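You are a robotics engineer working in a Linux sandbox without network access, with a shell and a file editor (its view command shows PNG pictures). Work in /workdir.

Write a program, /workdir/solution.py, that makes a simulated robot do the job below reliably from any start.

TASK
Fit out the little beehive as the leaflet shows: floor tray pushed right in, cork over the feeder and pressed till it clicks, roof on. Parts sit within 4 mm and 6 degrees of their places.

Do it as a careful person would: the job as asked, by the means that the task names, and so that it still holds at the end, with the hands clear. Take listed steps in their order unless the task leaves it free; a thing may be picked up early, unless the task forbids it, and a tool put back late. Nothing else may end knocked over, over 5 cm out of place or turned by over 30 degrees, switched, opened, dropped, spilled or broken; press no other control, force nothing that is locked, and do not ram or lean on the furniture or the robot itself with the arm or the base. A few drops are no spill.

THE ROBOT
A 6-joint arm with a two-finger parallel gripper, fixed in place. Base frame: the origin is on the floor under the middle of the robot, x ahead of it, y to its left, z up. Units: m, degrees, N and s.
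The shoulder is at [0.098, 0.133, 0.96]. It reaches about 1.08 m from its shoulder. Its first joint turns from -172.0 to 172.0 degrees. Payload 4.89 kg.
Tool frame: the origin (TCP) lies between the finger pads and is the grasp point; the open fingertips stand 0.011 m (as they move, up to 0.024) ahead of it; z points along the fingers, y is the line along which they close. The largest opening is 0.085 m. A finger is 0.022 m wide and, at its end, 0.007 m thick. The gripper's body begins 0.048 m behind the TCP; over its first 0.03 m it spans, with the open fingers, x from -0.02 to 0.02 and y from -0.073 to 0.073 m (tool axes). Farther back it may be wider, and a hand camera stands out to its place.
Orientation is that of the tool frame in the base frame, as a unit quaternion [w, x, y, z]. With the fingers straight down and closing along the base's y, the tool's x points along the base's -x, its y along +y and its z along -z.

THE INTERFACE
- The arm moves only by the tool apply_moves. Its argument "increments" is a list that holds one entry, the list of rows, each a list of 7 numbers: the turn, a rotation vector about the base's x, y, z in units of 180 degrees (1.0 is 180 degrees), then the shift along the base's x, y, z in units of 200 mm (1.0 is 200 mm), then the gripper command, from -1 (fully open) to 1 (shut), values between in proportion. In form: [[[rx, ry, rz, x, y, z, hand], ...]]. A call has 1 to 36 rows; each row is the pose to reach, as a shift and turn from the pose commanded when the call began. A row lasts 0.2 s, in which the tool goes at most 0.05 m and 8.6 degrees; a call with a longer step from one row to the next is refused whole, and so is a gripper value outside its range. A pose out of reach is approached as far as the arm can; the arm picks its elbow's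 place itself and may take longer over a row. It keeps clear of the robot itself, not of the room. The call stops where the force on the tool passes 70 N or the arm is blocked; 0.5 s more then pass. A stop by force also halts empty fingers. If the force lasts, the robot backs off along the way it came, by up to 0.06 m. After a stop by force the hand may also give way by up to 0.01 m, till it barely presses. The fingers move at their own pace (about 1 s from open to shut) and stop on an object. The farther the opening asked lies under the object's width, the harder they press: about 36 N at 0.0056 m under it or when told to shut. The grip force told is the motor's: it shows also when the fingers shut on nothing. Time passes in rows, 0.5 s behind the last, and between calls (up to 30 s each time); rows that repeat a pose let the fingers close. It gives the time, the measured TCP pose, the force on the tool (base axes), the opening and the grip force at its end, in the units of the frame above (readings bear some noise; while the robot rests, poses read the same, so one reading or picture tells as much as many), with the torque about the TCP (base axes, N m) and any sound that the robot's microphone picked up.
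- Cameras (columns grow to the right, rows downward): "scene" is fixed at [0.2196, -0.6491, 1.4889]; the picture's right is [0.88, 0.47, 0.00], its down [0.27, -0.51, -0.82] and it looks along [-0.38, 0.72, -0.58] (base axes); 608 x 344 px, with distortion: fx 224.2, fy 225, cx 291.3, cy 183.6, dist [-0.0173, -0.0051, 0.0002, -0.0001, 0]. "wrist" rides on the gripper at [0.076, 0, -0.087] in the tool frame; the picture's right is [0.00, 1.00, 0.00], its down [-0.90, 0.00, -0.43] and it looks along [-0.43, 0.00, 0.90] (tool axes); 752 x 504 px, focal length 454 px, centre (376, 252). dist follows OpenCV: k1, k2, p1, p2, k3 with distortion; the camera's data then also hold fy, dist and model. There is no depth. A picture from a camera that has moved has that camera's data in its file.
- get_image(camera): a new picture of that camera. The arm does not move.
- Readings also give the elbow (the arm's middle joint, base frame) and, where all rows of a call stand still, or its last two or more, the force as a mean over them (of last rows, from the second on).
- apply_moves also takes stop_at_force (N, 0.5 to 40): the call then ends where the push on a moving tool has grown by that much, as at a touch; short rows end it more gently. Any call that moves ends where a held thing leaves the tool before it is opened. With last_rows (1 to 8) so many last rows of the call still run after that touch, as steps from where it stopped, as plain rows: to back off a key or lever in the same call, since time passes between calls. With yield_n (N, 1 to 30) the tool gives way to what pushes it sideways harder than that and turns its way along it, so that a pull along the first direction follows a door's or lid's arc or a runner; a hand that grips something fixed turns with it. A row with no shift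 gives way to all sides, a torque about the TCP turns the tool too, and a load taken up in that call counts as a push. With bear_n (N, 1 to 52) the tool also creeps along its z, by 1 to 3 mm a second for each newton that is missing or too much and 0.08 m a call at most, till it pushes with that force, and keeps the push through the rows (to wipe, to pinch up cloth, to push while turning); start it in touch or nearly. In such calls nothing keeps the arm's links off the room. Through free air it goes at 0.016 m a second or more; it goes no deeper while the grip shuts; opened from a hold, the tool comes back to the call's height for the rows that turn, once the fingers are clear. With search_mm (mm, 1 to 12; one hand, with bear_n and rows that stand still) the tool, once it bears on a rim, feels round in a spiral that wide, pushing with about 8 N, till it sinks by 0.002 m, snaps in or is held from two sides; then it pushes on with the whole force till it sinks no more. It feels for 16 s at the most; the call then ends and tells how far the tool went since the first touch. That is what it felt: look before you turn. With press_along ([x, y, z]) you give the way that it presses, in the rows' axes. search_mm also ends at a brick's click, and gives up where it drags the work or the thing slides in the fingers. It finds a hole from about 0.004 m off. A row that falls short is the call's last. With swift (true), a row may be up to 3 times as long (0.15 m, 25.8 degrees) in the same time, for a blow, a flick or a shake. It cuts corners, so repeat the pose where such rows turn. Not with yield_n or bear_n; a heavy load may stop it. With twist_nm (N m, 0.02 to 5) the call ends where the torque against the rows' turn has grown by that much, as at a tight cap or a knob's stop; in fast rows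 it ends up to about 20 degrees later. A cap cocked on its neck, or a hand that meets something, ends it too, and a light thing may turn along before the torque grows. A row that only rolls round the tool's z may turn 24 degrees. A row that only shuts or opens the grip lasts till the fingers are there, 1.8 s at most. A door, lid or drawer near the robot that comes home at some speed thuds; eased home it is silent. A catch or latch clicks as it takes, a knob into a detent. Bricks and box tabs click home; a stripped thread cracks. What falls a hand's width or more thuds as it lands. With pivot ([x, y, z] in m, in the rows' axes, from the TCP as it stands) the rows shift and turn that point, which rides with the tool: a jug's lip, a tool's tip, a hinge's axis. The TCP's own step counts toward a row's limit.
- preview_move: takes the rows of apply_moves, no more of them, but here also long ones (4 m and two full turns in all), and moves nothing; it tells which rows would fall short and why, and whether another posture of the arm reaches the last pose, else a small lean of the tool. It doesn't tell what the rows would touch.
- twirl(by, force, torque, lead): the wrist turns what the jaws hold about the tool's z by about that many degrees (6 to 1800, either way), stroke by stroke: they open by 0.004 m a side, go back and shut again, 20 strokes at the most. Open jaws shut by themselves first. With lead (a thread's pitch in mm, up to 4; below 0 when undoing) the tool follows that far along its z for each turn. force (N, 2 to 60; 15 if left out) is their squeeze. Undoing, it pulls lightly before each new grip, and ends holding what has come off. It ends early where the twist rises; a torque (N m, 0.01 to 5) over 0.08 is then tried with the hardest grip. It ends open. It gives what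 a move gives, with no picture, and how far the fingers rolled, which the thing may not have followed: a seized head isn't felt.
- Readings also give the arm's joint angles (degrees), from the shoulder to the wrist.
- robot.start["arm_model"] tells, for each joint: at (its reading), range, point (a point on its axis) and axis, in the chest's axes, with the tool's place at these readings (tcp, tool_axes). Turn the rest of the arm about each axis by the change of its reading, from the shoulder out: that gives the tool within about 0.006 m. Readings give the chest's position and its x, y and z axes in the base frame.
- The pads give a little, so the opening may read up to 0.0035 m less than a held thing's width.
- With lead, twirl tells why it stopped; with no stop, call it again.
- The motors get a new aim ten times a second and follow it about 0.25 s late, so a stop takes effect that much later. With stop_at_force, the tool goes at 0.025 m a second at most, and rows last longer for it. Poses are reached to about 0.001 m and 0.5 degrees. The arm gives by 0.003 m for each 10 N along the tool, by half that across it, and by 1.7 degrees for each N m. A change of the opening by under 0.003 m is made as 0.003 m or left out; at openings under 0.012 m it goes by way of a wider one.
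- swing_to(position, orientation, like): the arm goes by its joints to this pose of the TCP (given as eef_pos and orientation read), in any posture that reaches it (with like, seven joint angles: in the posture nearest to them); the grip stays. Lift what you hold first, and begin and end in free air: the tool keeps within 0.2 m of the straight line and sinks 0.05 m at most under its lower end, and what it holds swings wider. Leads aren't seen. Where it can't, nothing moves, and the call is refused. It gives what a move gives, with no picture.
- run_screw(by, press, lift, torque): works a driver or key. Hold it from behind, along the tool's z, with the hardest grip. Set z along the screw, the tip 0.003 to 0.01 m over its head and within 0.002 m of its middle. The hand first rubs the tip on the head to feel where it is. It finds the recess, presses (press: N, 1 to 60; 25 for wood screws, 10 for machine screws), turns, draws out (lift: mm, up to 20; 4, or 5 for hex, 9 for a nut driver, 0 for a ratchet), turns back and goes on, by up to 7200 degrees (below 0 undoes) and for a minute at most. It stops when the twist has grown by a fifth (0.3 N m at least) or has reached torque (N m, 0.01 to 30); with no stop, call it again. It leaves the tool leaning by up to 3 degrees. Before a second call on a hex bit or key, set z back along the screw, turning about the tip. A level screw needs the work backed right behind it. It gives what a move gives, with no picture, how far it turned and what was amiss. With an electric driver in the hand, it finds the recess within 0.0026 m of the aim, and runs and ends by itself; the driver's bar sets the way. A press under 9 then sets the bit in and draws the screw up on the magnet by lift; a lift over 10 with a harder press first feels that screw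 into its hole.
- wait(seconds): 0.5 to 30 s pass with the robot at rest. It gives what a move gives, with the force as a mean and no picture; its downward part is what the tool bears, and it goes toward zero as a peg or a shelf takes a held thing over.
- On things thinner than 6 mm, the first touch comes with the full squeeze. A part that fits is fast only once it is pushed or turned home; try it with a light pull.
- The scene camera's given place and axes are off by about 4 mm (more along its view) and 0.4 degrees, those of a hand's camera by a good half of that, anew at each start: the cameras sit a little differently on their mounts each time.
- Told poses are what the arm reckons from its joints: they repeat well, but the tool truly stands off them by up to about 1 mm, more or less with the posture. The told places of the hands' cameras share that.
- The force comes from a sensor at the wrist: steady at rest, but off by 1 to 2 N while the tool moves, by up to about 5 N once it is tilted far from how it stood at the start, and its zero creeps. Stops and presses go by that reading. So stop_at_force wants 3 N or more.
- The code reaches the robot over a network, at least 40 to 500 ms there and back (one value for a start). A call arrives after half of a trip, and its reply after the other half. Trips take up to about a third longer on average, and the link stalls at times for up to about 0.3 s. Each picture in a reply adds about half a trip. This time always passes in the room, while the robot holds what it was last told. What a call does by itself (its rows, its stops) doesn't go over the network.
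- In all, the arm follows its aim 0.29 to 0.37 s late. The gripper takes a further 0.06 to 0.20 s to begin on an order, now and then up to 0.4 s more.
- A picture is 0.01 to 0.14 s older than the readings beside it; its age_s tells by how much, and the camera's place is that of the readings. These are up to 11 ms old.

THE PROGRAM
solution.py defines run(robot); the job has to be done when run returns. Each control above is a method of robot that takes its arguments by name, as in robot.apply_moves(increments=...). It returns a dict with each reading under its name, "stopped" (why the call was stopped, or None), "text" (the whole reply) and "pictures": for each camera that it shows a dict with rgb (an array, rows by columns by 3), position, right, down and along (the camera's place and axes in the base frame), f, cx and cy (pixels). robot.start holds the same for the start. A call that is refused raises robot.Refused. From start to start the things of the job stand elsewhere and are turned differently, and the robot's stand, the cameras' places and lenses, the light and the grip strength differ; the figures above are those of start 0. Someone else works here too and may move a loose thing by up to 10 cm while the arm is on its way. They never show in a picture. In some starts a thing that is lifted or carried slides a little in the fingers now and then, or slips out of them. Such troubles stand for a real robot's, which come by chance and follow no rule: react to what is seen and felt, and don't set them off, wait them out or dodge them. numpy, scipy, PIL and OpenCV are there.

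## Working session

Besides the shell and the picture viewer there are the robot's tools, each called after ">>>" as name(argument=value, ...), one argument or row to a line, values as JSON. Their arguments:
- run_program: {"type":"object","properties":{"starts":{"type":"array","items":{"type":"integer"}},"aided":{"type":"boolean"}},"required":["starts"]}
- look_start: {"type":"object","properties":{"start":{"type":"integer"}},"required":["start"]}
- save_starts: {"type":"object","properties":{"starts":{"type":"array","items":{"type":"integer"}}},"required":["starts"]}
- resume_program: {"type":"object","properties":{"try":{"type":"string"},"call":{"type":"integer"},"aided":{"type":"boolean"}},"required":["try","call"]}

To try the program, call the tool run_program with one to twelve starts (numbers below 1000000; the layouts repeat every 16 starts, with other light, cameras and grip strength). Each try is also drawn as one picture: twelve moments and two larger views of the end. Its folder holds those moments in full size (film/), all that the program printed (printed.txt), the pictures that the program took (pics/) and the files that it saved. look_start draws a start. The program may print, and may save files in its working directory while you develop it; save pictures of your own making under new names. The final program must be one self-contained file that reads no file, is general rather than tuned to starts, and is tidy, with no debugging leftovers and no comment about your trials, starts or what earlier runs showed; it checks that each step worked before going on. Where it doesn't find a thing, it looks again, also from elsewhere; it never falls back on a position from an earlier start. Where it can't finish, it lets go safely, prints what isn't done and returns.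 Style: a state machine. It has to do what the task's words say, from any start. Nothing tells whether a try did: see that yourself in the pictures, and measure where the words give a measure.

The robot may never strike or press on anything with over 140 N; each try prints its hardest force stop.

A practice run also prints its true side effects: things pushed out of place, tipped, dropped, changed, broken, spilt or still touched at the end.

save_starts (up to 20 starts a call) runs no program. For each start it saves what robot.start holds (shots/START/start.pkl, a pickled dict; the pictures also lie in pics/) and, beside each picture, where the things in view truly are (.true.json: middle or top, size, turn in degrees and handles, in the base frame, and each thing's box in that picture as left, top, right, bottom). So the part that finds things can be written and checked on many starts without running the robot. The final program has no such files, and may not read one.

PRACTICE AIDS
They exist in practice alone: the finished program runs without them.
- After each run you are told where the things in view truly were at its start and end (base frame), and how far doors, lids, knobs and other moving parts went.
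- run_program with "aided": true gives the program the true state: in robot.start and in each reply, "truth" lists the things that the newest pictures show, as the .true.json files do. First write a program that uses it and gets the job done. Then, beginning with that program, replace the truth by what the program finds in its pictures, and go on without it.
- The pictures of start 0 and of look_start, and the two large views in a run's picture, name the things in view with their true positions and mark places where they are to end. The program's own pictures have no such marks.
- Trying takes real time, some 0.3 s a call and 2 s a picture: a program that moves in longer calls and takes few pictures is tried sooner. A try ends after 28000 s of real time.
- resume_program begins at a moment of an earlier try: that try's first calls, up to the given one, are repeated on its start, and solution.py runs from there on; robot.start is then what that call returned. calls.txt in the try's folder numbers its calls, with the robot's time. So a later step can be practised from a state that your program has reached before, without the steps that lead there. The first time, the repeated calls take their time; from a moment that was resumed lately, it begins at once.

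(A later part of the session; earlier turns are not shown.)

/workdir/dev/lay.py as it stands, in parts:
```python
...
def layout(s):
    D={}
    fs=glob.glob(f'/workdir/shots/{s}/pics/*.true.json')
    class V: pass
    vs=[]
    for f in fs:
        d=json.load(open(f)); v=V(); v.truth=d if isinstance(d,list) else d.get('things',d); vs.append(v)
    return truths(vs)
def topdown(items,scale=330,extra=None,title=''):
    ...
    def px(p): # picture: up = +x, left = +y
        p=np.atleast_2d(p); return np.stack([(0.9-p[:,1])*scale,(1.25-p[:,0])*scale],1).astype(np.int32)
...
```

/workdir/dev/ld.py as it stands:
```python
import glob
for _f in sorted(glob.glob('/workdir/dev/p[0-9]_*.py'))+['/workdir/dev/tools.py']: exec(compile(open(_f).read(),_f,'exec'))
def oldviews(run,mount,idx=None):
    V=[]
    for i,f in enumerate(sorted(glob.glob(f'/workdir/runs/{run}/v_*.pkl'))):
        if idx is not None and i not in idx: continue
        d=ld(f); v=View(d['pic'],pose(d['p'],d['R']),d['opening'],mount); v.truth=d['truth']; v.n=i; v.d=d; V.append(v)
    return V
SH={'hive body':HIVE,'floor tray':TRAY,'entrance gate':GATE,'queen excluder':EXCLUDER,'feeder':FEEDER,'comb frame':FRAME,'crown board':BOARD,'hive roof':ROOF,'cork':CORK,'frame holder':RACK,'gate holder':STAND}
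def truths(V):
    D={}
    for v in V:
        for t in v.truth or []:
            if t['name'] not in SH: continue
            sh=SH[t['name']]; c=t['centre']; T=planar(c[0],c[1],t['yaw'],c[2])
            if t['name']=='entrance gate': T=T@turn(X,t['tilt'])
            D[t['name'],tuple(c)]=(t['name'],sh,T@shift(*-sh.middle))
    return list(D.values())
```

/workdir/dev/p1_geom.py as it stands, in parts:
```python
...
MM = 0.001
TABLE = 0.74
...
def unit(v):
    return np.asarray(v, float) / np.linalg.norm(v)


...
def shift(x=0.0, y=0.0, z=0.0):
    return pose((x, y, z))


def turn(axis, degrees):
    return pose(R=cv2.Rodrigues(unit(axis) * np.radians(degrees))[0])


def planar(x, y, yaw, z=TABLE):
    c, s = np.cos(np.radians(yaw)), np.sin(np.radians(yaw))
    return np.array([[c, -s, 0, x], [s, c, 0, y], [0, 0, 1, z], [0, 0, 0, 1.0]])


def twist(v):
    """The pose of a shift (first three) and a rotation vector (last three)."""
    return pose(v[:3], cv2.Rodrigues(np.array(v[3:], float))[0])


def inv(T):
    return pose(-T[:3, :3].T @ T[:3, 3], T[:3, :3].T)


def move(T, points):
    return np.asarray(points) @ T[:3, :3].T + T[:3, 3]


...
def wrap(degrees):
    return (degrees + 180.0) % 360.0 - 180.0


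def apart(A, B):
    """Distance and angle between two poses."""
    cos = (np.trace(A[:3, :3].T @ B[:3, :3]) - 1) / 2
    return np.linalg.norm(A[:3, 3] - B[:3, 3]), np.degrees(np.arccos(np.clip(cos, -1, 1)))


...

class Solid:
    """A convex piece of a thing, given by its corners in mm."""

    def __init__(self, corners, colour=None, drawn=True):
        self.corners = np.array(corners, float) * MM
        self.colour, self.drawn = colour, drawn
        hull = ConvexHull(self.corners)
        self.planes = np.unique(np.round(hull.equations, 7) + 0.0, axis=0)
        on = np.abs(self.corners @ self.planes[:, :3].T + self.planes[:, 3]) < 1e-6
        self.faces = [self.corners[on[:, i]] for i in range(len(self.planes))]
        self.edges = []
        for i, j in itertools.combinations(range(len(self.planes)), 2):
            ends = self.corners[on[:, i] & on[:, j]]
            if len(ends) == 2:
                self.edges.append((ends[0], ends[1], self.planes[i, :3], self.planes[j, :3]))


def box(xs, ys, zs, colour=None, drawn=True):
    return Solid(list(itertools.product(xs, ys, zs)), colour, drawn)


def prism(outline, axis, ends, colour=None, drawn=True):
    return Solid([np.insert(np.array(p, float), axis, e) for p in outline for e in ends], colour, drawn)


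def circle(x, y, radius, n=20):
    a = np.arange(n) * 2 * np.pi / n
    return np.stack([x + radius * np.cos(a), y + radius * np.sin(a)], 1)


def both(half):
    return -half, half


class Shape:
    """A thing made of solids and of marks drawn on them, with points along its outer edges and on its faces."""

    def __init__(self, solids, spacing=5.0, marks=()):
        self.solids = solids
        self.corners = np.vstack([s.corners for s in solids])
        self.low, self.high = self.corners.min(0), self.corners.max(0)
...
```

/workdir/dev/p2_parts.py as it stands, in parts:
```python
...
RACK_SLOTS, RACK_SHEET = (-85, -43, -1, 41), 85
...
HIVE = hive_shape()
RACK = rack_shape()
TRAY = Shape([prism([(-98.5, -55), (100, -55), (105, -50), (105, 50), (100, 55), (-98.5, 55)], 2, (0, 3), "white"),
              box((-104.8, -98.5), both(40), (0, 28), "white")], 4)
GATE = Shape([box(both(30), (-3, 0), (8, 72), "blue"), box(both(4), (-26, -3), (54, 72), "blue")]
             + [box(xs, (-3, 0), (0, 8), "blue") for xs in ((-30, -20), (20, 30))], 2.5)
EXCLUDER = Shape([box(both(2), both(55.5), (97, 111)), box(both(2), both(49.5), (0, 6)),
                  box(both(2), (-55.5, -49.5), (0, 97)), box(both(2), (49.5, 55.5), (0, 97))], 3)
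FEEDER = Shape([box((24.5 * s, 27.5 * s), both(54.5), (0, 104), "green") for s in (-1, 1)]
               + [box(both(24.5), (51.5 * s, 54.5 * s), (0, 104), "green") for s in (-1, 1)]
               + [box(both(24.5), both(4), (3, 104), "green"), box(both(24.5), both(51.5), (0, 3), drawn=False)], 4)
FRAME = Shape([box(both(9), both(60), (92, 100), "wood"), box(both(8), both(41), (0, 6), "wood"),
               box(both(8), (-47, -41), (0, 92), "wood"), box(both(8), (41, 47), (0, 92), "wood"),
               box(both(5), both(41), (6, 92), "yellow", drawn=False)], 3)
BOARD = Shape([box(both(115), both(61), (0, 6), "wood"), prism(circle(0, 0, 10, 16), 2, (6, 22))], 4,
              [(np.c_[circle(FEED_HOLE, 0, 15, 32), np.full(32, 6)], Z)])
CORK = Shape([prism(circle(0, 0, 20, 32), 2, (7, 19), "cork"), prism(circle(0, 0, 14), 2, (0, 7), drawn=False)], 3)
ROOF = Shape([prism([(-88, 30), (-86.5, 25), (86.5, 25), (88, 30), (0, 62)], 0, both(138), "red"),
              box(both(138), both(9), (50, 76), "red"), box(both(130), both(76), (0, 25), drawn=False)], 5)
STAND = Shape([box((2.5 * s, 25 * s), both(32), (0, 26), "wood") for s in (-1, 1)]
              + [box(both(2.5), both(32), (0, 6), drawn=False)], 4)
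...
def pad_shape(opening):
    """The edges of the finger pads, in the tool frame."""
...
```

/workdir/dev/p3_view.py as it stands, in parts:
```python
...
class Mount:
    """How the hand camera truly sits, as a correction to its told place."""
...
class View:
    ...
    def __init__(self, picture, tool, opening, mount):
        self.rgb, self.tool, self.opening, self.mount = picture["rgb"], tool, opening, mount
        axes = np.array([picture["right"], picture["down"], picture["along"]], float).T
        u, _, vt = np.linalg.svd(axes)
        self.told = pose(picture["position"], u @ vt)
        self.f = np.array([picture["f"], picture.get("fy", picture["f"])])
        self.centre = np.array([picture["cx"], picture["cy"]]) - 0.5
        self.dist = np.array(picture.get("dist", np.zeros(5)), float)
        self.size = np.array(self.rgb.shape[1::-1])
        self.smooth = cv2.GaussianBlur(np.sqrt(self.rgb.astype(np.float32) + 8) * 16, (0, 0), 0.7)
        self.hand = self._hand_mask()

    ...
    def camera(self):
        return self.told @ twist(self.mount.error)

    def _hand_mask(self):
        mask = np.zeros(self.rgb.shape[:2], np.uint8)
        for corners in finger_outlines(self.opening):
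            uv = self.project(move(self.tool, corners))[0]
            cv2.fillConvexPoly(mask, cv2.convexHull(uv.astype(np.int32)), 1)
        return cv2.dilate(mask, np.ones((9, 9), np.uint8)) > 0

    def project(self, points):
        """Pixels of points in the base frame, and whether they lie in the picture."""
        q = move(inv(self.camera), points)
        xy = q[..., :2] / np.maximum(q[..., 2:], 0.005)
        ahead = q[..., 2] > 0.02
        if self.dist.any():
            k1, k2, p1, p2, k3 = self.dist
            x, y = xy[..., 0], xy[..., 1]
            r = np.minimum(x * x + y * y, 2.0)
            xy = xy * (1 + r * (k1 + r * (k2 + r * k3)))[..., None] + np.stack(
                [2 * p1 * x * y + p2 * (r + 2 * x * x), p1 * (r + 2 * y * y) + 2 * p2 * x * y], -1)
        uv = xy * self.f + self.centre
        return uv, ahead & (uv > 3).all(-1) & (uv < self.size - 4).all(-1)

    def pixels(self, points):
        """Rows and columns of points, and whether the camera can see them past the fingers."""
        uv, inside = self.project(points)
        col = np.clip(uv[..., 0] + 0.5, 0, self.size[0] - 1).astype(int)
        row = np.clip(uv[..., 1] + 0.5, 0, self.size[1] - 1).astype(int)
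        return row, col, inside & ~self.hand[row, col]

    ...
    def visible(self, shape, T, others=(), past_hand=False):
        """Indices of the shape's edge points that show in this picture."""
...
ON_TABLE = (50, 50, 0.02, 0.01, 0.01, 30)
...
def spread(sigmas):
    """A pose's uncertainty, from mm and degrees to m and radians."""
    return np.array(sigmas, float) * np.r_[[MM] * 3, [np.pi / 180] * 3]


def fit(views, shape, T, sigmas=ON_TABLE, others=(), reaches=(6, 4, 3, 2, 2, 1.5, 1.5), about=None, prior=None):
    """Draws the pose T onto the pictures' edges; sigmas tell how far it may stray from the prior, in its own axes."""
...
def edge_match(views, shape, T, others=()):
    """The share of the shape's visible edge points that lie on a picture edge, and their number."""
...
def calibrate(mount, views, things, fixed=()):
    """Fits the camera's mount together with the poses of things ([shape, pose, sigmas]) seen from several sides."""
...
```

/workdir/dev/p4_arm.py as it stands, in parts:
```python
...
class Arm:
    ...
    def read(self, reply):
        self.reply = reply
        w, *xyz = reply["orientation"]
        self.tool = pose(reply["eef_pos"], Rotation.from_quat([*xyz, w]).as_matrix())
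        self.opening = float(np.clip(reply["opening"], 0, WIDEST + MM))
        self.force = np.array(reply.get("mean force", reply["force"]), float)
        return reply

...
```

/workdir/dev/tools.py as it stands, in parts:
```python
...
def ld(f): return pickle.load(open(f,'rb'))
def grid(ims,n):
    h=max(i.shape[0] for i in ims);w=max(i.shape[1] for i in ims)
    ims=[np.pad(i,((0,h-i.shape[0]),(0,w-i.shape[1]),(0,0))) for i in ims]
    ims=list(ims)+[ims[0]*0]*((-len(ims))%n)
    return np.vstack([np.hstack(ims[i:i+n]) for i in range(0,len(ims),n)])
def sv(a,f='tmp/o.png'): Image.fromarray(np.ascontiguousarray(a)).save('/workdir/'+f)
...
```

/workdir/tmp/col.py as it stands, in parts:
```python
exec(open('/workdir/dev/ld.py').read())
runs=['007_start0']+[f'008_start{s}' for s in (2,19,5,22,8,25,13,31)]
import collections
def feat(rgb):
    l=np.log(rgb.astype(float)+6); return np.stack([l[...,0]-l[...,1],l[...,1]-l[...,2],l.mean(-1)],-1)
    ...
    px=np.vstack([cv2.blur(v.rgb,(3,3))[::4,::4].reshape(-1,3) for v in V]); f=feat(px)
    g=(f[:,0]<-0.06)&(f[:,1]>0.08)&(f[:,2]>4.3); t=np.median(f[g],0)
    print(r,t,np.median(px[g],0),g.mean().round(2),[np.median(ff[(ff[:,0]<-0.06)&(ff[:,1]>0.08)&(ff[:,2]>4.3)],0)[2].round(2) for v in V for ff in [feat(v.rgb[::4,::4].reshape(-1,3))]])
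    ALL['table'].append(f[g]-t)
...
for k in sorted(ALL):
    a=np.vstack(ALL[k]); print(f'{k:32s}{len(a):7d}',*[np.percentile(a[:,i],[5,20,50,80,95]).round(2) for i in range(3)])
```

View /workdir/tmp/o.png

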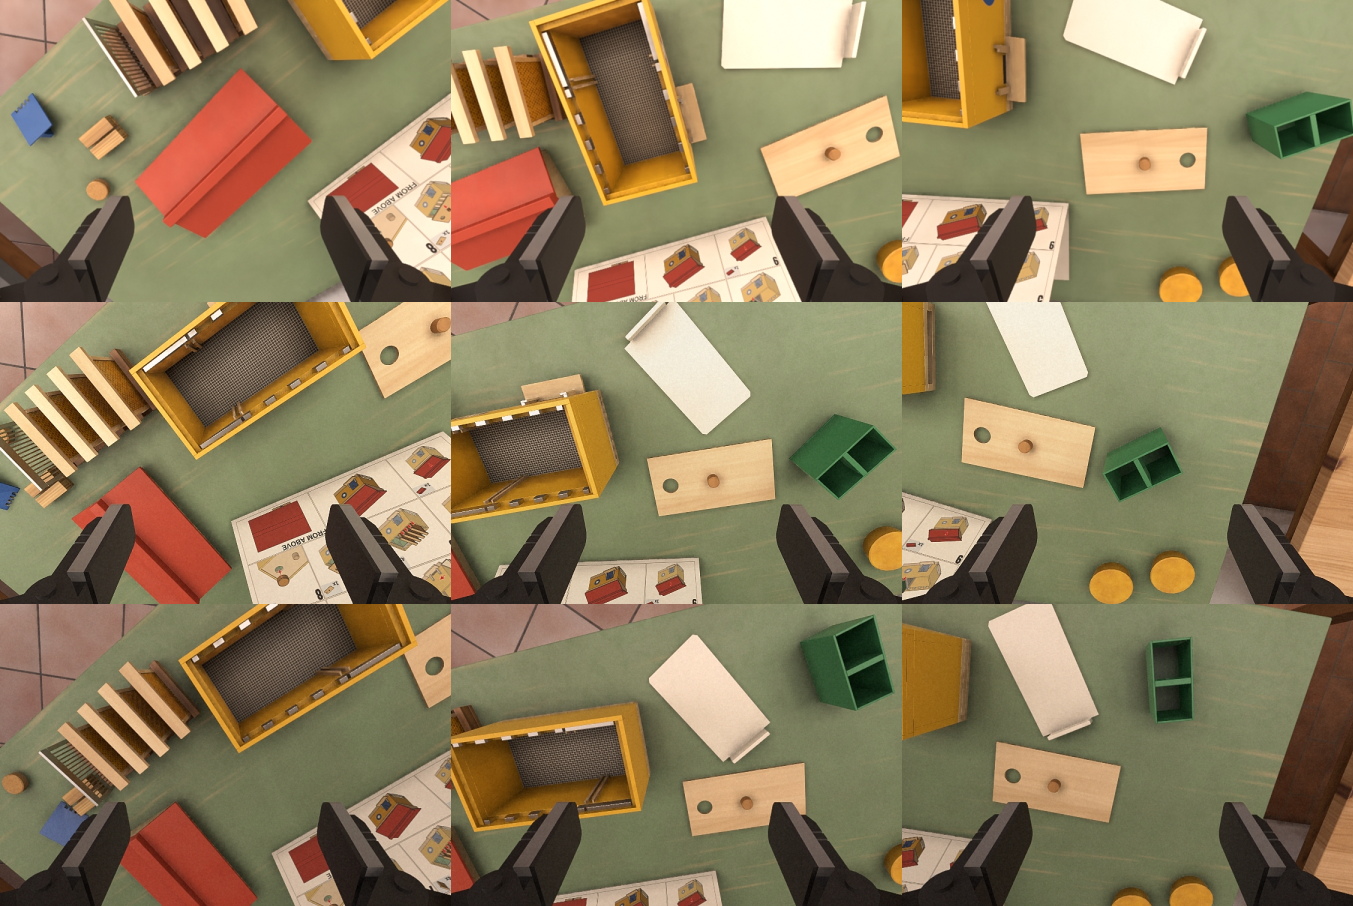

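View /workdir/tmp/a.png

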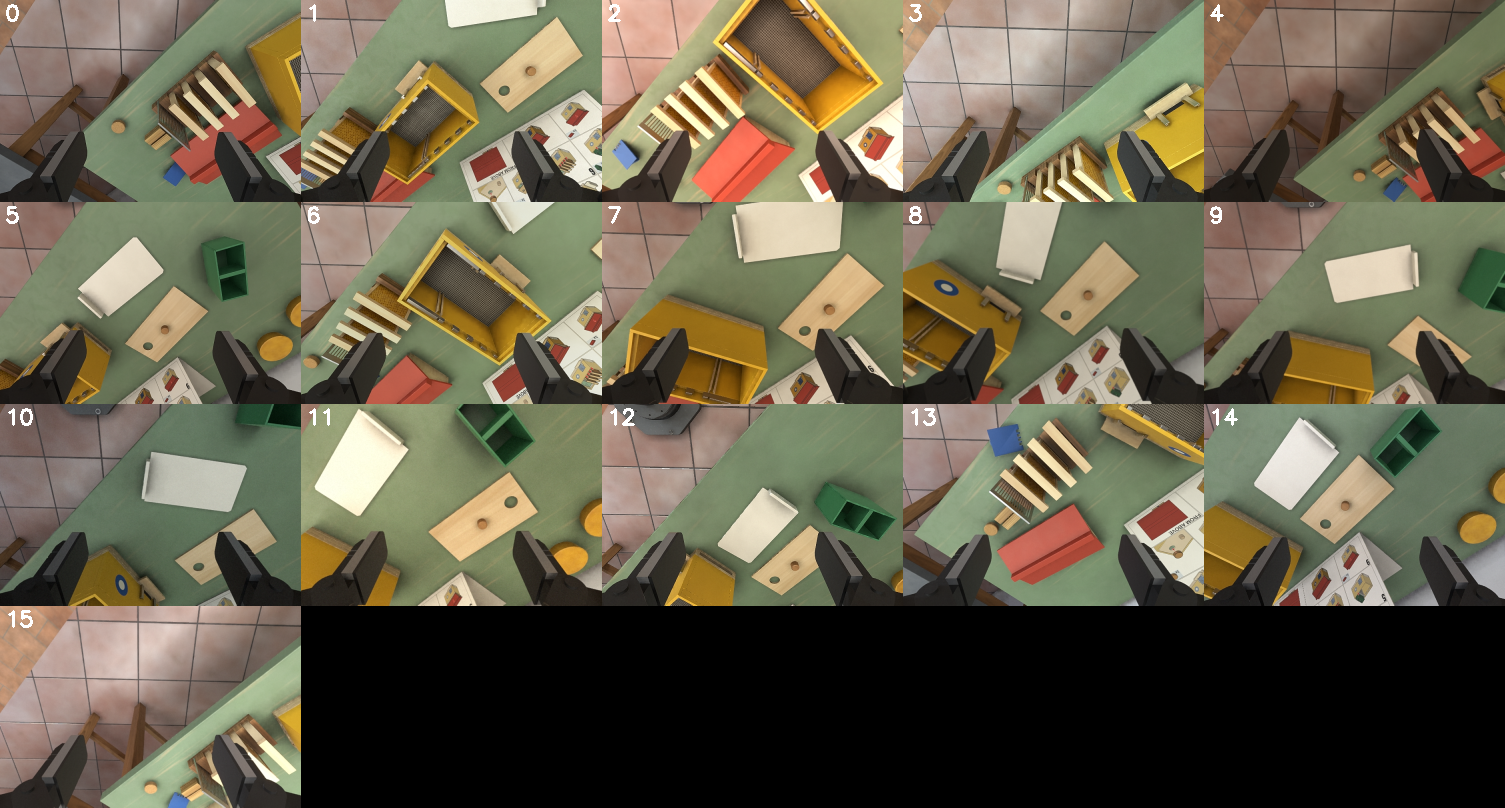

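```bash
cd /workdir
python3 - <<'EOF'
s=open('/workdir/tmp/col.py').read()
s=s.replace("g=(f[:,0]<-0.06)&(f[:,1]>0.08)&(f[:,2]>4.3); t=np.median(f[g],0)","gr=(f[:,1]-f[:,0])/2; g=(gr>0.09)&(gr<0.3)&(np.abs(f[:,0]+f[:,1]-0.15)<0.35); t=np.median(f[g],0); g=np.linalg.norm(f[:,:2]-t[:2],axis=1)<0.08; t=np.median(f[g],0)")
s=s.replace("print(r,t,np.median(px[g],0),g.mean().round(2),[np.median(ff[(ff[:,0]<-0.06)&(ff[:,1]>0.08)&(ff[:,2]>4.3)],0)[2].round(2) for v in V for ff in [feat(v.rgb[::4,::4].reshape(-1,3))]])","print(r,t,g.mean().round(2))")
s=s.replace("[5,20,50,80,95]","[10,50,90]")
open('/workdir/tmp/col.py','w').write(s)
EOF
python3 tmp/col.py
```

```text
007_start0 [-0.1344  0.2264  4.8775] 0.34
008_start2 [-0.0119  0.3119  4.9161] 0.37
008_start19 [-0.032   0.2975  4.9065] 0.39
008_start5 [-0.096   0.2463  4.8338] 0.36
008_start22 [-0.1394  0.2201  4.7992] 0.4
008_start8 [-0.112   0.2616  4.7902] 0.38
008_start25 [-0.0767  0.2412  4.9601] 0.38
008_start13 [-0.1345  0.2389  4.8753] 0.37
008_start31 [-0.0262  0.2935  4.7025] 0.37
comb frame/wood/side               2822 [0.23 0.31 0.43] [0.01 0.1  0.38] [-0.78 -0.16  0.22]
comb frame/wood/top                5925 [0.12 0.22 0.27] [-0.04 -0.01  0.02] [0.34 0.46 0.54]
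comb frame/yellow/side             6098 [0.41 0.52 0.58] [0.38 0.92 1.26] [-1.31 -0.98 -0.4 ]
cork/cork/side                      332 [0.14 0.35 0.39] [0.01 0.17 0.25] [-0.7  -0.35  0.02]
cork/cork/top                       687 [0.23 0.36 0.37] [0.07 0.17 0.19] [-0.    0.11  0.18]
crown board/wood/side               496 [0.01 0.13 0.25] [0.   0.02 0.07] [-0.31 -0.12  0.31]
crown board/wood/top              11604 [0.18 0.25 0.27] [-0.01  0.01  0.04] [0.29 0.4  0.46]
entrance gate/blue/side             206 [-0.25 -0.16  0.01] [-0.66 -0.58 -0.03] [-0.83 -0.34 -0.04]
entrance gate/blue/top             2790 [-0.28 -0.21 -0.08] [-0.7  -0.66 -0.53] [-0.43 -0.21  0.06]
feeder/green/side                  4777 [-0.73 -0.51 -0.38] [0.15 0.2  0.3 ] [-1.64 -0.8  -0.44]
feeder/green/top                    478 [-0.58 -0.37 -0.17] [0.04 0.11 0.22] [-0.94 -0.22 -0.05]
floor tray/white/side               524 [0.06 0.15 0.16] [-0.15 -0.11 -0.05] [-0.06  0.28  0.52]
floor tray/white/top              11638 [0.05 0.14 0.15] [-0.21 -0.16 -0.15] [0.55 0.61 0.68]
frame holder/brown/side             328 [0.24 0.38 0.45] [0.01 0.19 0.31] [-1.13 -0.74 -0.5 ]
frame holder/brown/top             1027 [0.29 0.38 0.44] [-0.05  0.05  0.13] [-1.04 -0.63 -0.21]
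gate holder/wood/side               464 [0.15 0.32 0.38] [0.04 0.19 0.31] [-0.94 -0.51 -0.02]
gate holder/wood/top                807 [0.27 0.32 0.36] [0.07 0.14 0.21] [-0.22  0.13  0.27]
hive body/wood/side                 726 [0.12 0.26 0.3 ] [0.02 0.07 0.17] [-0.4  -0.2  -0.06]
hive body/wood/top                 6181 [0.18 0.21 0.28] [-0.13 -0.09  0.05] [-0.81 -0.48 -0.11]
hive body/yellow/side              9139 [0.35 0.41 0.47] [0.78 1.02 1.24] [-0.87 -0.42 -0.23]
hive body/yellow/top               1314 [0.24 0.36 0.42] [0.43 0.76 1.06] [-0.48  0.02  0.21]
hive roof/red/side                  905 [0.27 0.88 1.11] [-0.05  0.07  0.14] [-0.85 -0.55 -0.17]
hive roof/red/top                  8747 [0.78 0.9  0.97] [-0.08 -0.03  0.02] [-0.41 -0.23 -0.04]
table                            477230 [-0.02  0.    0.03] [-0.03  0.    0.02] [-0.21  0.    0.13]
```

```bash
cd /workdir; python3 - <<'EOF'
s=open('dev/p1_geom.py').read()
a=s.index('class Solid:')
s=s[:a]+'''class Solid:
    """A convex piece of a thing, given by its corners in mm."""

    def __init__(self, corners, drawn=True):
        self.corners, self.drawn = np.array(corners, float) * MM, drawn
        self.planes = np.unique(np.round(ConvexHull(self.corners).equations, 7) + 0.0, axis=0)

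    def edge_points(self, spacing):
        """Rows of a point on an edge, the edge's direction and the normals of its two faces."""
        on = np.abs(self.corners @ self.planes[:, :3].T + self.planes[:, 3]) < 1e-6
        rows = []
        for i, j in itertools.combinations(range(len(self.planes)), 2):
            ends = self.corners[on[:, i] & on[:, j]]
            if len(ends) >= 2:
                a, b = max(itertools.combinations(ends, 2), key=lambda pair: np.linalg.norm(pair[0] - pair[1]))
                count = max(1, round(np.linalg.norm(b - a) / (spacing * MM)))
                rows += [np.r_[a + (b - a) * (k + 0.5) / count, unit(b - a), self.planes[i, :3], self.planes[j, :3]]
                         for k in range(count)]
        return np.array(rows)


def box(xs, ys, zs, drawn=True):
    return Solid(list(itertools.product(xs, ys, zs)), drawn)


def prism(outline, axis, ends, drawn=True):
    return Solid([np.insert(np.array(p, float), axis, e) for p in outline for e in ends], drawn)


def circle(x, y, radius, n=20):
    a = np.arange(n) * 2 * np.pi / n
    return np.stack([x + radius * np.cos(a), y + radius * np.sin(a)], 1)


def both(half):
    return -half, half


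class Bulk:
    """The room that a thing made of solids takes up."""

    def __init__(self, solids):
        self.solids = solids
        self.corners = np.vstack([s.corners for s in solids])
        self.low, self.high = self.corners.min(0), self.corners.max(0)
        self.middle = (self.low + self.high) / 2
        self.radius = np.linalg.norm(self.corners - self.middle, axis=1).max()
        self.planes = np.vstack([s.planes for s in solids])
        self.first = np.cumsum([0] + [len(s.planes) for s in solids[:-1]])

    def depth(self, points):
        """About how far the points lie outside; below zero inside."""
        d = points @ self.planes[:, :3].T + self.planes[:, 3]
        return np.maximum.reduceat(d, self.first, axis=1).min(1)

    def hides(self, points, eye):
        """Whether the thing stands between each point and the eye."""
        d0 = points @ self.planes[:, :3].T + self.planes[:, 3]
        rate = self.planes[:, :3] @ eye + self.planes[:, 3] - d0
        rate[np.abs(rate) < 1e-12] = 1e-12
        t = -d0 / rate
        enter = np.maximum.reduceat(np.where(rate < 0, t, 0.0), self.first, axis=1)
        leave = np.minimum.reduceat(np.where(rate > 0, t, 1.0), self.first, axis=1)
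        return (np.maximum(enter, 0) < np.minimum(leave, 1)).any(1)


class Shape(Bulk):
    """A thing's bulk, with points along its outer edges and along marks (lines and their normals) drawn on it."""

    def __init__(self, solids, spacing=5.0, marks=()):
        super().__init__(solids)
        rows = np.vstack([s.edge_points(spacing) for s in solids if s.drawn])
        p, m, n = rows[:, :3], rows[:, 6:9], rows[:, 9:]
        rows = rows[(self.depth(p + MM * (0.3 * m - 0.2 * n)) > 0) & (self.depth(p + MM * (0.3 * n - 0.2 * m)) > 0)]
        for line, normal in marks:
            line = np.array(line) * MM
            rows = np.vstack([rows] + [np.r_[(a + b) / 2, unit(b - a), normal, normal] for a, b in zip(line, line[1:])])
        self.points, self.tangents, self.left, self.right = np.split(rows, 4, axis=1)
        self.sharp = (np.sum(self.left * self.right, 1) < 0.88) | np.all(self.left == self.right, 1)
        hull = Solid(self.corners / MM)
        self.cage = np.vstack([hull.edge_points(14)[:, :3], self.corners[ConvexHull(self.corners).vertices]])
'''
open('dev/p1_geom.py','w').write(s)
import re
s=open('dev/p2_parts.py').read()
s=re.sub(r', "(wood|yellow|brown|white|blue|green|cork|red)"','',s)
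open('dev/p2_parts.py','w').write(s)
EOF
cat > dev/p5_find.py <<'EOF'


# ---------------------------------------------------------------- finding things by their colours

# Logarithms of red to green, of green to blue and of the brightness, less the table's: middle and spread.
COLOURS = {"table": ((0, 0, -0.15), (0.045, 0.05, 0.45)), "wood": ((0.22, 0.01, 0.4), (0.07, 0.055, 0.22)),
           "cork": ((0.34, 0.16, -0.05), (0.06, 0.07, 0.3)), "white": ((0.11, -0.17, 0.55), (0.06, 0.06, 0.25)),
           "blue": ((-0.2, -0.65, -0.25), (0.16, 0.19, 0.5)), "green": ((-0.55, 0.2, -0.8), (0.17, 0.14, 0.7)),
           "yellow": ((0.4, 1.0, -0.35), (0.12, 0.3, 0.55)), "red": ((0.92, -0.02, -0.25), (0.16, 0.1, 0.4))}


def hues(rgb):
    level = np.log(cv2.blur(rgb, (3, 3)).astype(np.float32) + 6)
    return np.stack([level[..., 0] - level[..., 1], level[..., 1] - level[..., 2], level.mean(-1)], -1)


def table_hue(views):
    """The colour of the table top, the commonest pale green in the pictures."""
    h = np.vstack([hues(v.rgb)[::4, ::4].reshape(-1, 3) for v in views])
    hue = np.median(h[(np.abs(h[:, 1] - h[:, 0] - 0.39) < 0.21) & (np.abs(h[:, 0] + h[:, 1] - 0.15) < 0.4)], 0)
    return np.median(h[np.linalg.norm(h[:, :2] - hue[:2], axis=1) < 0.08], 0)


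def likeness(view, colour, table):
    """How much each pixel looks like this colour, from 0 to 1."""
    if colour not in view.shades:
        h = hues(view.rgb) - np.float32(table)
        bare = np.hypot(h[..., 0], h[..., 1]) < 0.06
        h[..., 2] -= np.clip(np.median(h[bare, 2]), -0.3, 0.3) if bare.mean() > 0.05 else 0
        middle, width = np.float32(COLOURS[colour])
        view.shades[colour] = 1 / (1 + (np.sum(((h - middle) / width) ** 2, -1) / 5) ** 3)
    return view.shades[colour]


def covered(view, things):
    """The pixels that the hand or these things cover."""
    mask = view.hand.astype(np.uint8)
    for shape, T in things:
        for solid in shape.solids:
            corners = move(T, solid.corners)
            if move(inv(view.camera), corners)[:, 2].min() > 0.02:
                cv2.fillConvexPoly(mask, cv2.convexHull(view.project(corners)[0].astype(np.int32)), 1)
    return mask > 0


class Blot:
    """A thing's look from afar: solids of one colour, known by the contrast across their outlines."""

    def __init__(self, colour, solids, blur):
        self.colour, self.blur = colour, blur * MM
        rows = np.vstack([s.edge_points(2.2 * blur) for s in solids])
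        self.points, _, self.left, self.right = np.split(rows, 4, axis=1)
        self.outward = (self.left + self.right) / np.linalg.norm(self.left + self.right, axis=1, keepdims=True)
        self.middle = self.points.mean(0)
        self.radius = np.linalg.norm(self.points - self.middle, axis=1).max()

    def contrast(self, shades, poses, blur):
        """For a stack of poses, how well the outline parts this colour from others in the (view, shade) pairs."""
        total, count = np.zeros(len(poses)), np.zeros(len(poses))
        for view, shade in shades:
            near = np.flatnonzero(view.project(poses[:, :3] @ np.r_[self.middle, 1], -250)[1])
            eyes = np.einsum("nji,nj->ni", poses[near, :3, :3], view.camera[:3, 3] - poses[near, :3, 3])
            a, b = (eyes @ n.T - np.sum(self.points * n, 1) for n in (self.left, self.right))
            i, k = np.nonzero(a * b < 0)
            T = poses[near[i]]
            at = np.einsum("nij,nj->ni", T[:, :3, :3], self.points[k]) + T[:, :3, 3]
            out = np.einsum("nij,nj->ni", T[:, :3, :3], self.outward[k]) * blur
            sides = [np.where(seen, shade[row, col], np.nan) for row, col, seen in map(view.pixels, (at - out, at + out))]
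            known = ~np.isnan(sides[0] - sides[1])
            total += np.bincount(near[i[known]], (sides[0] - sides[1])[known], len(poses))
            count += np.bincount(near[i[known]], minlength=len(poses))
        return total / (count + 0.12 * len(self.points))

    def guesses(self, shades, rest, cells, keep=6):
        """The likeliest poses over the table's cells, for the thing lying as the pose rest tells."""
        middle = move(rest, self.middle)
        rest = shift(-middle[0], -middle[1]) @ rest
        present = np.zeros(len(cells), bool)
        for view, shade in shades:
            size = int(view.f[0] * self.radius / max(view.camera[2, 3] - TABLE - middle[2], 0.1)) | 1
            row, col, seen = view.pixels(np.c_[cells, np.full(len(cells), TABLE + middle[2])])
            present |= seen & (cv2.blur(np.nan_to_num(shade), (size, size))[row, col] > 0.08)
        spin = min(np.degrees(1.3 * self.blur / self.radius), 20)
        places = np.array([(x, y, a) for x, y in cells[present] for a in np.arange(0, 360, spin)]).reshape(-1, 3)

        def score(batch, blur):
            return np.concatenate([self.contrast(shades, planars(batch[i:i + 4000]) @ rest, blur)
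                                   for i in range(0, len(batch), 4000)])

        found, scores = [], score(places, self.blur) if len(places) else np.zeros(1)
        steps = np.array(list(itertools.product((0, -1, 1), repeat=3))) * (self.blur, self.blur, spin)
        while len(found) < keep and scores.max() > 0.12:
            place = places[scores.argmax()]
            scores[(np.hypot(*(places[:, :2] - place[:2]).T) < self.radius / 2) & (np.abs(wrap(places[:, 2] - place[2])) < 50)] = 0
            for share in (0.7, 0.5, 0.35, 0.25, 0.15, 0.1):
                near = score(place + share * steps, max(min(1.5 * share, 1) * self.blur, 3 * MM))
                place = place + share * steps[near.argmax()]
            found.append((near.max(), planar(*place) @ rest))
        return found
EOF
python3 - <<'EOF'
s=open('/workdir/dev/p1_geom.py').read()
s=s.replace('''def twist(v):''','''def planars(places):
    """A stack of poses on the table, from rows of x, y and yaw."""
    poses = np.tile(shift(z=TABLE), (len(places), 1, 1))
    c, s = np.cos(np.radians(places[:, 2])), np.sin(np.radians(places[:, 2]))
    poses[:, 0, 0], poses[:, 0, 1], poses[:, 1, 0], poses[:, 1, 1], poses[:, :2, 3] = c, -s, s, c, places[:, :2]
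    return poses


def twist(v):''')
open('/workdir/dev/p1_geom.py','w').write(s)
s=open('/workdir/dev/p3_view.py').read()
s=s.replace("def project(self, points):","def project(self, points, border=3):").replace("(uv > 3).all(-1) & (uv < self.size - 4).all(-1)","(uv > border).all(-1) & (uv < self.size - 1 - border).all(-1)")
s=s.replace("self.hand = self._hand_mask()","self.hand, self.shades = self._hand_mask(), {}")
open('/workdir/dev/p3_view.py','w').write(s)
EOF
cat > tmp/f1.py <<'EOF'
exec(open('/workdir/dev/ld.py').read())
import time
runs=['007_start0']+[f'008_start{s}' for s in (2,19,5,22,8,25,13,31)]
LOADED=Shape(RACK.solids+[Solid(s.corners/MM+(x,0,8),s.drawn) for x in RACK_SLOTS for s in FRAME.solids]+[Solid(s.corners/MM+(RACK_SHEET,0,8)) for s in EXCLUDER.solids],7)
FACE_DOWN=turn(X,90-23.07)@shift(y=0.003)
I4=np.eye(4)
K=[('hive body',HIVE,Blot('yellow',[box(both(122),both(68),(26,146))],18),I4),
('hive roof',ROOF,Blot('red',[Solid(np.vstack([s.corners for s in ROOF.solids[:2]])/MM)],20),I4),
('crown board',BOARD,Blot('wood',BOARD.solids[:1],18),I4),
('floor tray',TRAY,Blot('white',[Solid(TRAY.corners/MM)],18),I4),
('feeder',FEEDER,Blot('green',[Solid(FEEDER.corners/MM)],14),I4),
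('frame holder',LOADED,Blot('wood',[box((x-9,x+9),both(60),(100,108)) for x in RACK_SLOTS],10),I4),
('entrance gate',GATE,Blot('blue',[box(both(30),(-3,0),(0,72))],10),FACE_DOWN),
('gate holder',STAND,Blot('cork',[Solid(STAND.corners/MM)],10),I4),
('cork',CORK,Blot('cork',[prism(circle(0,0,20,12),2,(7,19))],8),I4)]
for r in runs[int(sys.argv[1]):int(sys.argv[2])]:
    V=oldviews(r,Mount()); I=truths(V); hue=table_hue(V); known=[]; print(r)
    for n,sh,blot,rest in K:
        t0=time.time()
        shades=[(v,np.where(covered(v,known),np.nan,likeness(v,blot.colour,hue))) for v in V]
        st=blot.blur*1.2; cells=np.array([(x,y) for x in np.arange(0,1.3,st) for y in np.arange(-0.5,1.1,st) if 0.3<np.hypot(x-.06,y)<1.2])
        G=blot.guesses(shades,rest,cells); t1=time.time()
        tr=[T for m,_,T in I if m==n]
        out=[]
        for sc,T in G:
            if sc<0.6*max(g[0] for g in G): continue
            T=fit(V,sh,T,(50,50,2,1,1,30),known); out.append((edge_match(V,sh,T,known)[0],sc,T))
        out.sort(key=lambda o:-o[0]-o[1])
        def err(T): 
            if not tr: return ''
            d=np.linalg.norm(move(T,sh.middle)-move(tr[0],sh.middle)); return '%.0fmm %.0f'%(d*1000,apart(T,tr[0])[1])
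        print(f'  {n:14s} {t1-t0:.1f}s {time.time()-t1:.1f}s',' | '.join('e%.2f c%.2f %s'%(e,c,err(T)) for e,c,T in out[:3]))
        if out: known.append((sh,out[0][2]))
EOF
python3 tmp/f1.py 0 2
```

```text
007_start0
  hive body      0.8s 0.1s e0.69 c0.80 2mm 0 | e0.60 c0.80 29mm 180
  hive roof      0.6s 0.2s e0.69 c0.67 2mm 1 | e0.69 c0.65 2mm 180 | e0.58 c0.45 106mm 180
  crown board    0.8s 0.1s e0.61 c0.82 3mm 1 | e0.58 c0.82 4mm 180 | e0.44 c0.60 59mm 180
  floor tray     1.0s 0.1s e0.65 c0.72 4mm 1 | e0.58 c0.62 6mm 180
  feeder         0.3s 0.1s e0.80 c0.75 3mm 1 | e0.80 c0.75 4mm 180
  frame holder   2.8s 0.9s e0.59 c0.66 2mm 0 | e0.49 c0.67 46mm 180 | e0.49 c0.53 4mm 180
  entrance gate  0.3s 0.1s e0.73 c0.73 3mm 1 | e0.74 c0.72 3mm 1
  gate holder    0.4s 0.1s e0.69 c0.66 2mm 1 | e0.69 c0.65 2mm 180 | e0.44 c0.40 3mm 11
  cork           0.3s 0.1s e0.72 c0.84 2mm 91 | e0.72 c0.84 2mm 89 | e0.71 c0.84 2mm 142
008_start2
  hive body      0.7s 0.1s e0.76 c0.68 2mm 0 | e0.70 c0.69 31mm 180
  hive roof      0.7s 0.2s e0.76 c0.69 2mm 0 | e0.76 c0.68 2mm 180 | e0.48 c0.46 84mm 0
  crown board    0.8s 0.1s e0.70 c0.85 1mm 0 | e0.63 c0.85 1mm 180 | e0.35 c0.54 49mm 180
  floor tray     1.1s 0.1s e0.80 c0.71 1mm 1 | e0.45 c0.51 4mm 180 | e0.42 c0.52 70mm 90
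  feeder         0.3s 0.1s e0.83 c0.76 3mm 1 | e0.83 c0.76 3mm 180
  frame holder   3.1s 0.8s e0.62 c0.67 3mm 0 | e0.56 c0.67 44mm 180 | e0.51 c0.44 128mm 179
  entrance gate  0.3s 0.1s e0.74 c0.81 2mm 2 | e0.37 c0.52 4mm 82
  gate holder    0.4s 0.1s e0.76 c0.77 2mm 180 | e0.76 c0.76 2mm 1
  cork           0.3s 0.1s e0.88 c0.83 4mm 92 | e0.88 c0.83 4mm 88 | e0.88 c0.83 4mm 166
```

```bash
cd /workdir; sed -i 's/for e,c,T in out\[:3\]/for e,c,T in out[:2]/' tmp/f1.py; (python3 tmp/f1.py 2 5 > tmp/r1.txt & python3 tmp/f1.py 5 9 > tmp/r2.txt; wait); cat tmp/r1.txt tmp/r2.txt | sed 's/ [0-9.]*s [0-9.]*s//'
```

```text
008_start19
  hive body      e0.68 c0.64 6mm 1 | e0.62 c0.65 36mm 179
  hive roof      e0.69 c0.65 9mm 180 | e0.69 c0.64 9mm 1
  crown board    e0.62 c0.81 8mm 1 | e0.57 c0.83 8mm 180
  floor tray     e0.65 c0.75 7mm 1 | e0.57 c0.56 8mm 179
  feeder         e0.77 c0.78 8mm 180 | e0.77 c0.76 8mm 1
  frame holder   e0.62 c0.59 7mm 1 | e0.48 c0.59 42mm 180
  entrance gate  e0.79 c0.75 9mm 1 | e0.27 c0.46 8mm 71
  gate holder    e0.76 c0.59 7mm 0 | e0.76 c0.58 7mm 180
  cork           e0.78 c0.75 6mm 18 | e0.78 c0.75 6mm 162
008_start5
  hive body      e0.64 c0.71 2mm 0 | e0.60 c0.72 29mm 180
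  hive roof      e0.64 c0.60 5mm 180 | e0.64 c0.59 5mm 1
  crown board    e0.61 c0.78 3mm 1 | e0.59 c0.74 3mm 180
  floor tray     e0.58 c0.72 3mm 0 | e0.46 c0.58 6mm 180
  feeder         e0.65 c0.68 2mm 179 | e0.65 c0.68 2mm 1
  frame holder   e0.61 c0.76 2mm 0 | e0.51 c0.77 45mm 180
  entrance gate  e0.49 c0.37 13mm 27 | e0.37 c0.36 9mm 172
  gate holder    e0.70 c0.58  | e0.70 c0.57 
  cork           e0.65 c0.78 4mm 108 | e0.65 c0.78 4mm 72
008_start22
  hive body      e0.84 c0.76 3mm 0 | e0.73 c0.74 29mm 180
  hive roof      e0.75 c0.62 2mm 180 | e0.75 c0.61 2mm 0
  crown board    e0.73 c0.82 4mm 0 | e0.64 c0.81 4mm 180
  floor tray     e0.75 c0.74 4mm 1 | e0.61 c0.63 3mm 180
  feeder         e0.82 c0.71 2mm 180 | e0.82 c0.68 2mm 1
  frame holder   e0.72 c0.70 2mm 0 | e0.66 c0.70 46mm 180
  entrance gate  e0.47 c0.34 9mm 15 | e0.41 c0.39 8mm 74
  gate holder    e0.76 c0.74 2mm 180 | e0.76 c0.72 2mm 0
  cork           e0.85 c0.76 1mm 173 | e0.85 c0.76 1mm 7
008_start8
  hive body      e0.60 c0.69 27mm 180 | e0.59 c0.68 5mm 1
  hive roof      e0.62 c0.72 5mm 1 | e0.62 c0.71 5mm 180
  crown board    e0.56 c0.81 5mm 1 | e0.52 c0.78 5mm 180
  floor tray     e0.53 c0.77 6mm 2 | e0.56 c0.59 6mm 179
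  feeder         e0.79 c0.56 7mm 0 | e0.79 c0.56 7mm 180
  frame holder   e0.51 c0.80 5mm 0 | e0.49 c0.80 48mm 180
  entrance gate  e0.27 c0.31 14mm 167 | e0.25 c0.30 5mm 95
  gate holder    e0.54 c0.70 5mm 0 | e0.53 c0.70 5mm 180
  cork           e0.72 c0.84 6mm 173 | e0.72 c0.84 6mm 7
008_start25
  hive body      e0.67 c0.73 2mm 0 | e0.53 c0.74 31mm 180
  hive roof      e0.68 c0.55 3mm 0 | e0.68 c0.54 3mm 180
  crown board    e0.67 c0.88 2mm 1 | e0.57 c0.88 2mm 180
  floor tray     e0.62 c0.78 2mm 1 | e0.52 c0.64 1mm 180
  feeder         e0.82 c0.72 2mm 180 | e0.82 c0.72 2mm 1
  frame holder   e0.64 c0.74 2mm 1 | e0.48 c0.74 44mm 179
  entrance gate  e0.75 c0.77 4mm 1
  gate holder    e0.80 c0.64 4mm 180 | e0.80 c0.61 4mm 1
  cork           e0.76 c0.85 3mm 136 | e0.76 c0.85 3mm 44
008_start13
  hive body      e0.83 c0.84 2mm 0 | e0.65 c0.82 29mm 180
  hive roof      e0.71 c0.73 3mm 180 | e0.68 c0.73 3mm 0
  crown board    e0.74 c0.85 2mm 1 | e0.66 c0.85 2mm 179
  floor tray     e0.82 c0.81 2mm 1 | e0.59 c0.63 3mm 180
  feeder         e0.86 c0.59 1mm 1 | e0.86 c0.58 1mm 180
  frame holder   e0.65 c0.76 3mm 0 | e0.57 c0.76 43mm 180
  entrance gate  e0.78 c0.80 4mm 1 | e0.31 c0.50 2mm 83
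  gate holder    e0.81 c0.67 3mm 1 | e0.81 c0.65 3mm 180
  cork           e0.82 c0.84 4mm 123 | e0.82 c0.84 4mm 57
008_start31
  hive body      e0.68 c0.78 4mm 0 | e0.54 c0.78 26mm 180
  hive roof      e0.74 c0.69 4mm 0 | e0.64 c0.70 7mm 180
  crown board    e0.77 c0.85 4mm 1 | e0.73 c0.84 4mm 180
  floor tray     e0.84 c0.80 4mm 0 | e0.64 c0.64 3mm 180
  feeder         e0.78 c0.63 4mm 180 | e0.78 c0.63 4mm 1
  frame holder   e0.66 c0.72 3mm 1 | e0.57 c0.72 42mm 180
  entrance gate  e0.83 c0.73 4mm 1 | e0.26 c0.44 3mm 83
  gate holder    e0.80 c0.58 4mm 180 | e0.80 c0.56 4mm 1
  cork           e0.87 c0.78 5mm 7 | e0.87 c0.78 5mm 173
```

```bash
cd /workdir; cat > tmp/g.py <<'EOF'
exec(open('/workdir/dev/ld.py').read())
ims=[]
for r in ('008_start5','008_start22','008_start8'):
    V=oldviews(r,Mount()); I=truths(V)
    T=[t for n,s,t in I if n=='entrance gate'][0]
    print([ {k:t[k] for k in('centre','yaw','tilt','size')} for v in V for t in v.truth if t['name'] in('entrance gate','gate holder')][:2])
    for v in V[:2]:
        uv=v.project(move(T,GATE.middle))[0]
        c=cv2.getRectSubPix(v.rgb,(130,130),tuple(map(float,uv))); ims.append(cv2.resize(c,None,fx=2,fy=2,interpolation=cv2.INTER_CUBIC))
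sv(grid(ims,6))
EOF
python3 tmp/g.py
cat > tmp/c2.py <<'EOF'
exec(open('/workdir/dev/ld.py').read())
runs=['007_start0']+[f'008_start{s}' for s in (2,19,5,22,8,25,13,31)]
sc=np.r_[[1000]*3,[57.3]*3]
for r in runs:
    m=Mount(); V=oldviews(r,m); I=[t for t in truths(V) if t[0] in('hive body','hive roof','crown board','floor tray','feeder')]
    P=[(pad_shape(V[0].opening),np.eye(4))]
    res=[]
    for things,fx in ((1,()),(0,P),(1,P)):
        m.error=np.zeros(6)
        th=[[s,fit(V,s,T),ON_TABLE] for n,s,T in I] if things else []
        calibrate(m,V,th,fx)
        d=np.array([(t[1]-i[2])[:3,3] for t,i in zip(th,I)])*1000
        print(r[4:],things,len(fx),(m.error*sc).round(2),*((d[:,:2].mean(0).round(1),d[:,:2].std(0).round(1),np.mean([edge_match(V,s,T)[0] for s,T,_ in th]).round(2)) if things else ()))
EOF
python3 tmp/c2.py
```

```text
[{'centre': [0.965, -0.221, 0.753], 'yaw': 35.0, 'tilt': 90, 'size': [0.06, 0.026, 0.072]}, {'centre': [0.965, -0.221, 0.753], 'yaw': 35.0, 'tilt': 90, 'size': [0.06, 0.026, 0.072]}]
[{'centre': [0.928, -0.134, 0.751], 'yaw': 30.0, 'tilt': 81, 'size': [0.06, 0.026, 0.072]}, {'centre': [0.887, -0.145, 0.753], 'yaw': 45.0, 'tilt': 0, 'size': [0.05, 0.064, 0.026]}]
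[{'centre': [0.821, -0.231, 0.751], 'yaw': -64.0, 'tilt': 83, 'size': [0.06, 0.026, 0.072]}, {'centre': [0.806, -0.191, 0.753], 'yaw': 34.0, 'tilt': 0, 'size': [0.05, 0.064, 0.026]}]
start0 1 0 [ 1.94  0.94  1.17  0.16 -0.12 -0.37] [-1.6  2.9] [0.6 0.2] 0.83
start0 0 1 [-0.68 -0.72  2.43 -0.09  0.01 -0.24]
start0 1 1 [-0.35 -0.4   2.21  0.09 -0.12 -0.17] [-0.5  0.4] [0.4 0.3] 0.8
start2 1 0 [-0.76 -0.25 -1.27 -0.04  0.06 -0.1 ] [0.6 0.2] [0.3 0.3] 0.8
start2 0 1 [-0.36 -0.85 -0.94  0.01  0.01 -0.11]
start2 1 1 [-0.47 -0.98 -0.96 -0.08  0.06 -0.13] [ 0.2 -0. ] [0.3 0.4] 0.79
start19 1 0 [-1.69 -1.54  0.6   0.31 -0.14  0.02] [-0.8 -0.9] [1.3 2.5] 0.71
start19 0 1 [ 1.54  3.14  1.21  2.2  -1.69 -1.03]
start19 1 1 [-0.14  1.61 -0.35  0.51 -0.23 -0.02] [0.3 0.5] [1.2 2.8] 0.69
start5 1 0 [ 0.89  1.1   0.28 -0.16 -0.17 -0.31] [1.1 0.4] [0.5 0.5] 0.8
start5 0 1 [ 0.76  0.3   0.81 -0.1  -0.05 -0.43]
start5 1 1 [ 1.12  0.21  0.61 -0.22 -0.17 -0.32] [0.6 0.4] [0.4 0.4] 0.8
start22 1 0 [ 0.56  0.31  2.33 -0.08 -0.15 -0.04] [0.8 0.4] [0.3 0.7] 0.83
start22 0 1 [-0.35 -0.94  3.6  -0.09 -0.09  0.02]
start22 1 1 [-0.14 -0.82  3.29 -0.08 -0.18  0.04] [ 0.5 -1. ] [0.9 0.7] 0.8
start8 1 0 [-2.24  1.   -1.43  0.17 -0.13 -0.11] [-1.2  1. ] [0.4 0.3] 0.8
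start8 0 1 [ 0.36 -1.06 -3.8  -0.55 -1.23 -1.48]
start8 1 1 [-0.48 -1.09 -1.89 -0.04 -0.19 -0.22] [-2.2  1.5] [0.6 0.7] 0.77
start25 1 0 [ 1.18  1.29 -2.19 -0.11 -0.02  0.15] [ 0.4 -0. ] [0.2 0.3] 0.8
start25 0 1 [ 1.23  0.86 -1.48 -0.15 -0.06  0.18]
start25 1 1 [ 1.2   0.95 -1.6  -0.11 -0.05  0.17] [ 0.1 -0.4] [0.3 0.3] 0.79
start13 1 0 [-1.4   1.25  0.49  0.27 -0.05  0.19] [ 1.8 -0.3] [0.3 0.4] 0.8
start13 0 1 [-0.84  0.07  1.34  0.22  0.14  0.05]
start13 1 1 [-0.51  0.09  1.2   0.21 -0.02  0.08] [0.6 0.1] [0.5 0.4] 0.78
start31 1 0 [ 0.7  -0.32 -0.81  0.24 -0.1   0.11] [0.3 0.8] [0.3 0.6] 0.83
start31 0 1 [ 1.16 -1.48 -0.83 -0.08 -0.29  0.17]
start31 1 1 [ 0.71 -1.06 -0.88  0.17 -0.1   0.12] [0.2 0.6] [0.3 0.6] 0.83
```

View /workdir/tmp/o.png

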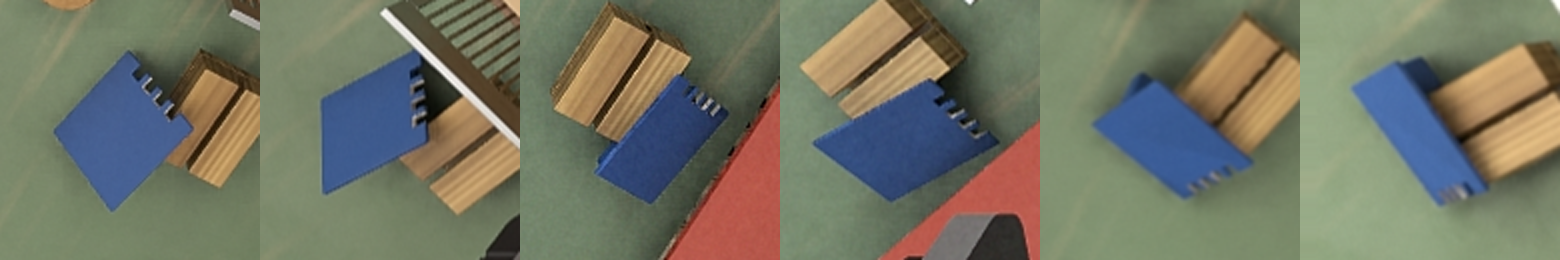

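```bash
cd /workdir; cat > tmp/c3.py <<'EOF'
exec(open('/workdir/dev/ld.py').read())
ims=[]
for r in ('008_start19','008_start8','007_start0'):
    m=Mount(); V=oldviews(r,m); v=V[4]
    print({k:v.d['pic'][k] for k in v.d['pic'] if k!='rgb'}, v.opening)
    S=pad_shape(v.opening); im=cv2.resize(np.clip(v.rgb*2.0,0,255).astype(np.uint8),None,fx=3,fy=3,interpolation=cv2.INTER_CUBIC)
    k=v.visible(S,v.tool,past_hand=True)
    for p in v.project(move(v.tool,S.points[k]))[0]: cv2.circle(im,tuple(((p+.5)*3-.5).round().astype(int).tolist()),1,(255,0,255),-1)
    ims.append(np.hstack([im[3*315:3*470,3*85:3*235],im[3*315:3*470,3*520:3*670]]))
sv(cv2.resize(grid(ims,2),None,fx=0.85,fy=0.85,interpolation=cv2.INTER_AREA))
EOF
python3 tmp/c3.py
```

```text
{'position': array([0.3556, 0.406 , 1.2244]), 'right': array([-0.8133,  0.5818,  0.0004]), 'down': array([0.5522, 0.7718, 0.3152]), 'along': array([ 0.1831,  0.2565, -0.9491]), 'f': 454.2, 'cx': 376.0, 'cy': 252.0, 'age_s': 0.083} 0.0851
{'position': array([0.3542, 0.4069, 1.2251]), 'right': array([-0.8054,  0.5928, -0.0014]), 'down': array([0.5627, 0.7654, 0.3124]), 'along': array([ 0.1862,  0.2507, -0.95  ]), 'f': 454.2, 'cx': 376.0, 'cy': 252.0, 'age_s': 0.037} 0.0851
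{'position': array([0.3552, 0.4063, 1.2243]), 'right': array([-0.8054,  0.5926,  0.0002]), 'down': array([0.5625, 0.7643, 0.3154]), 'along': array([ 0.1867,  0.2542, -0.949 ]), 'f': 454.2, 'cx': 376.0, 'cy': 252.0, 'age_s': 0.038} 0.085
```

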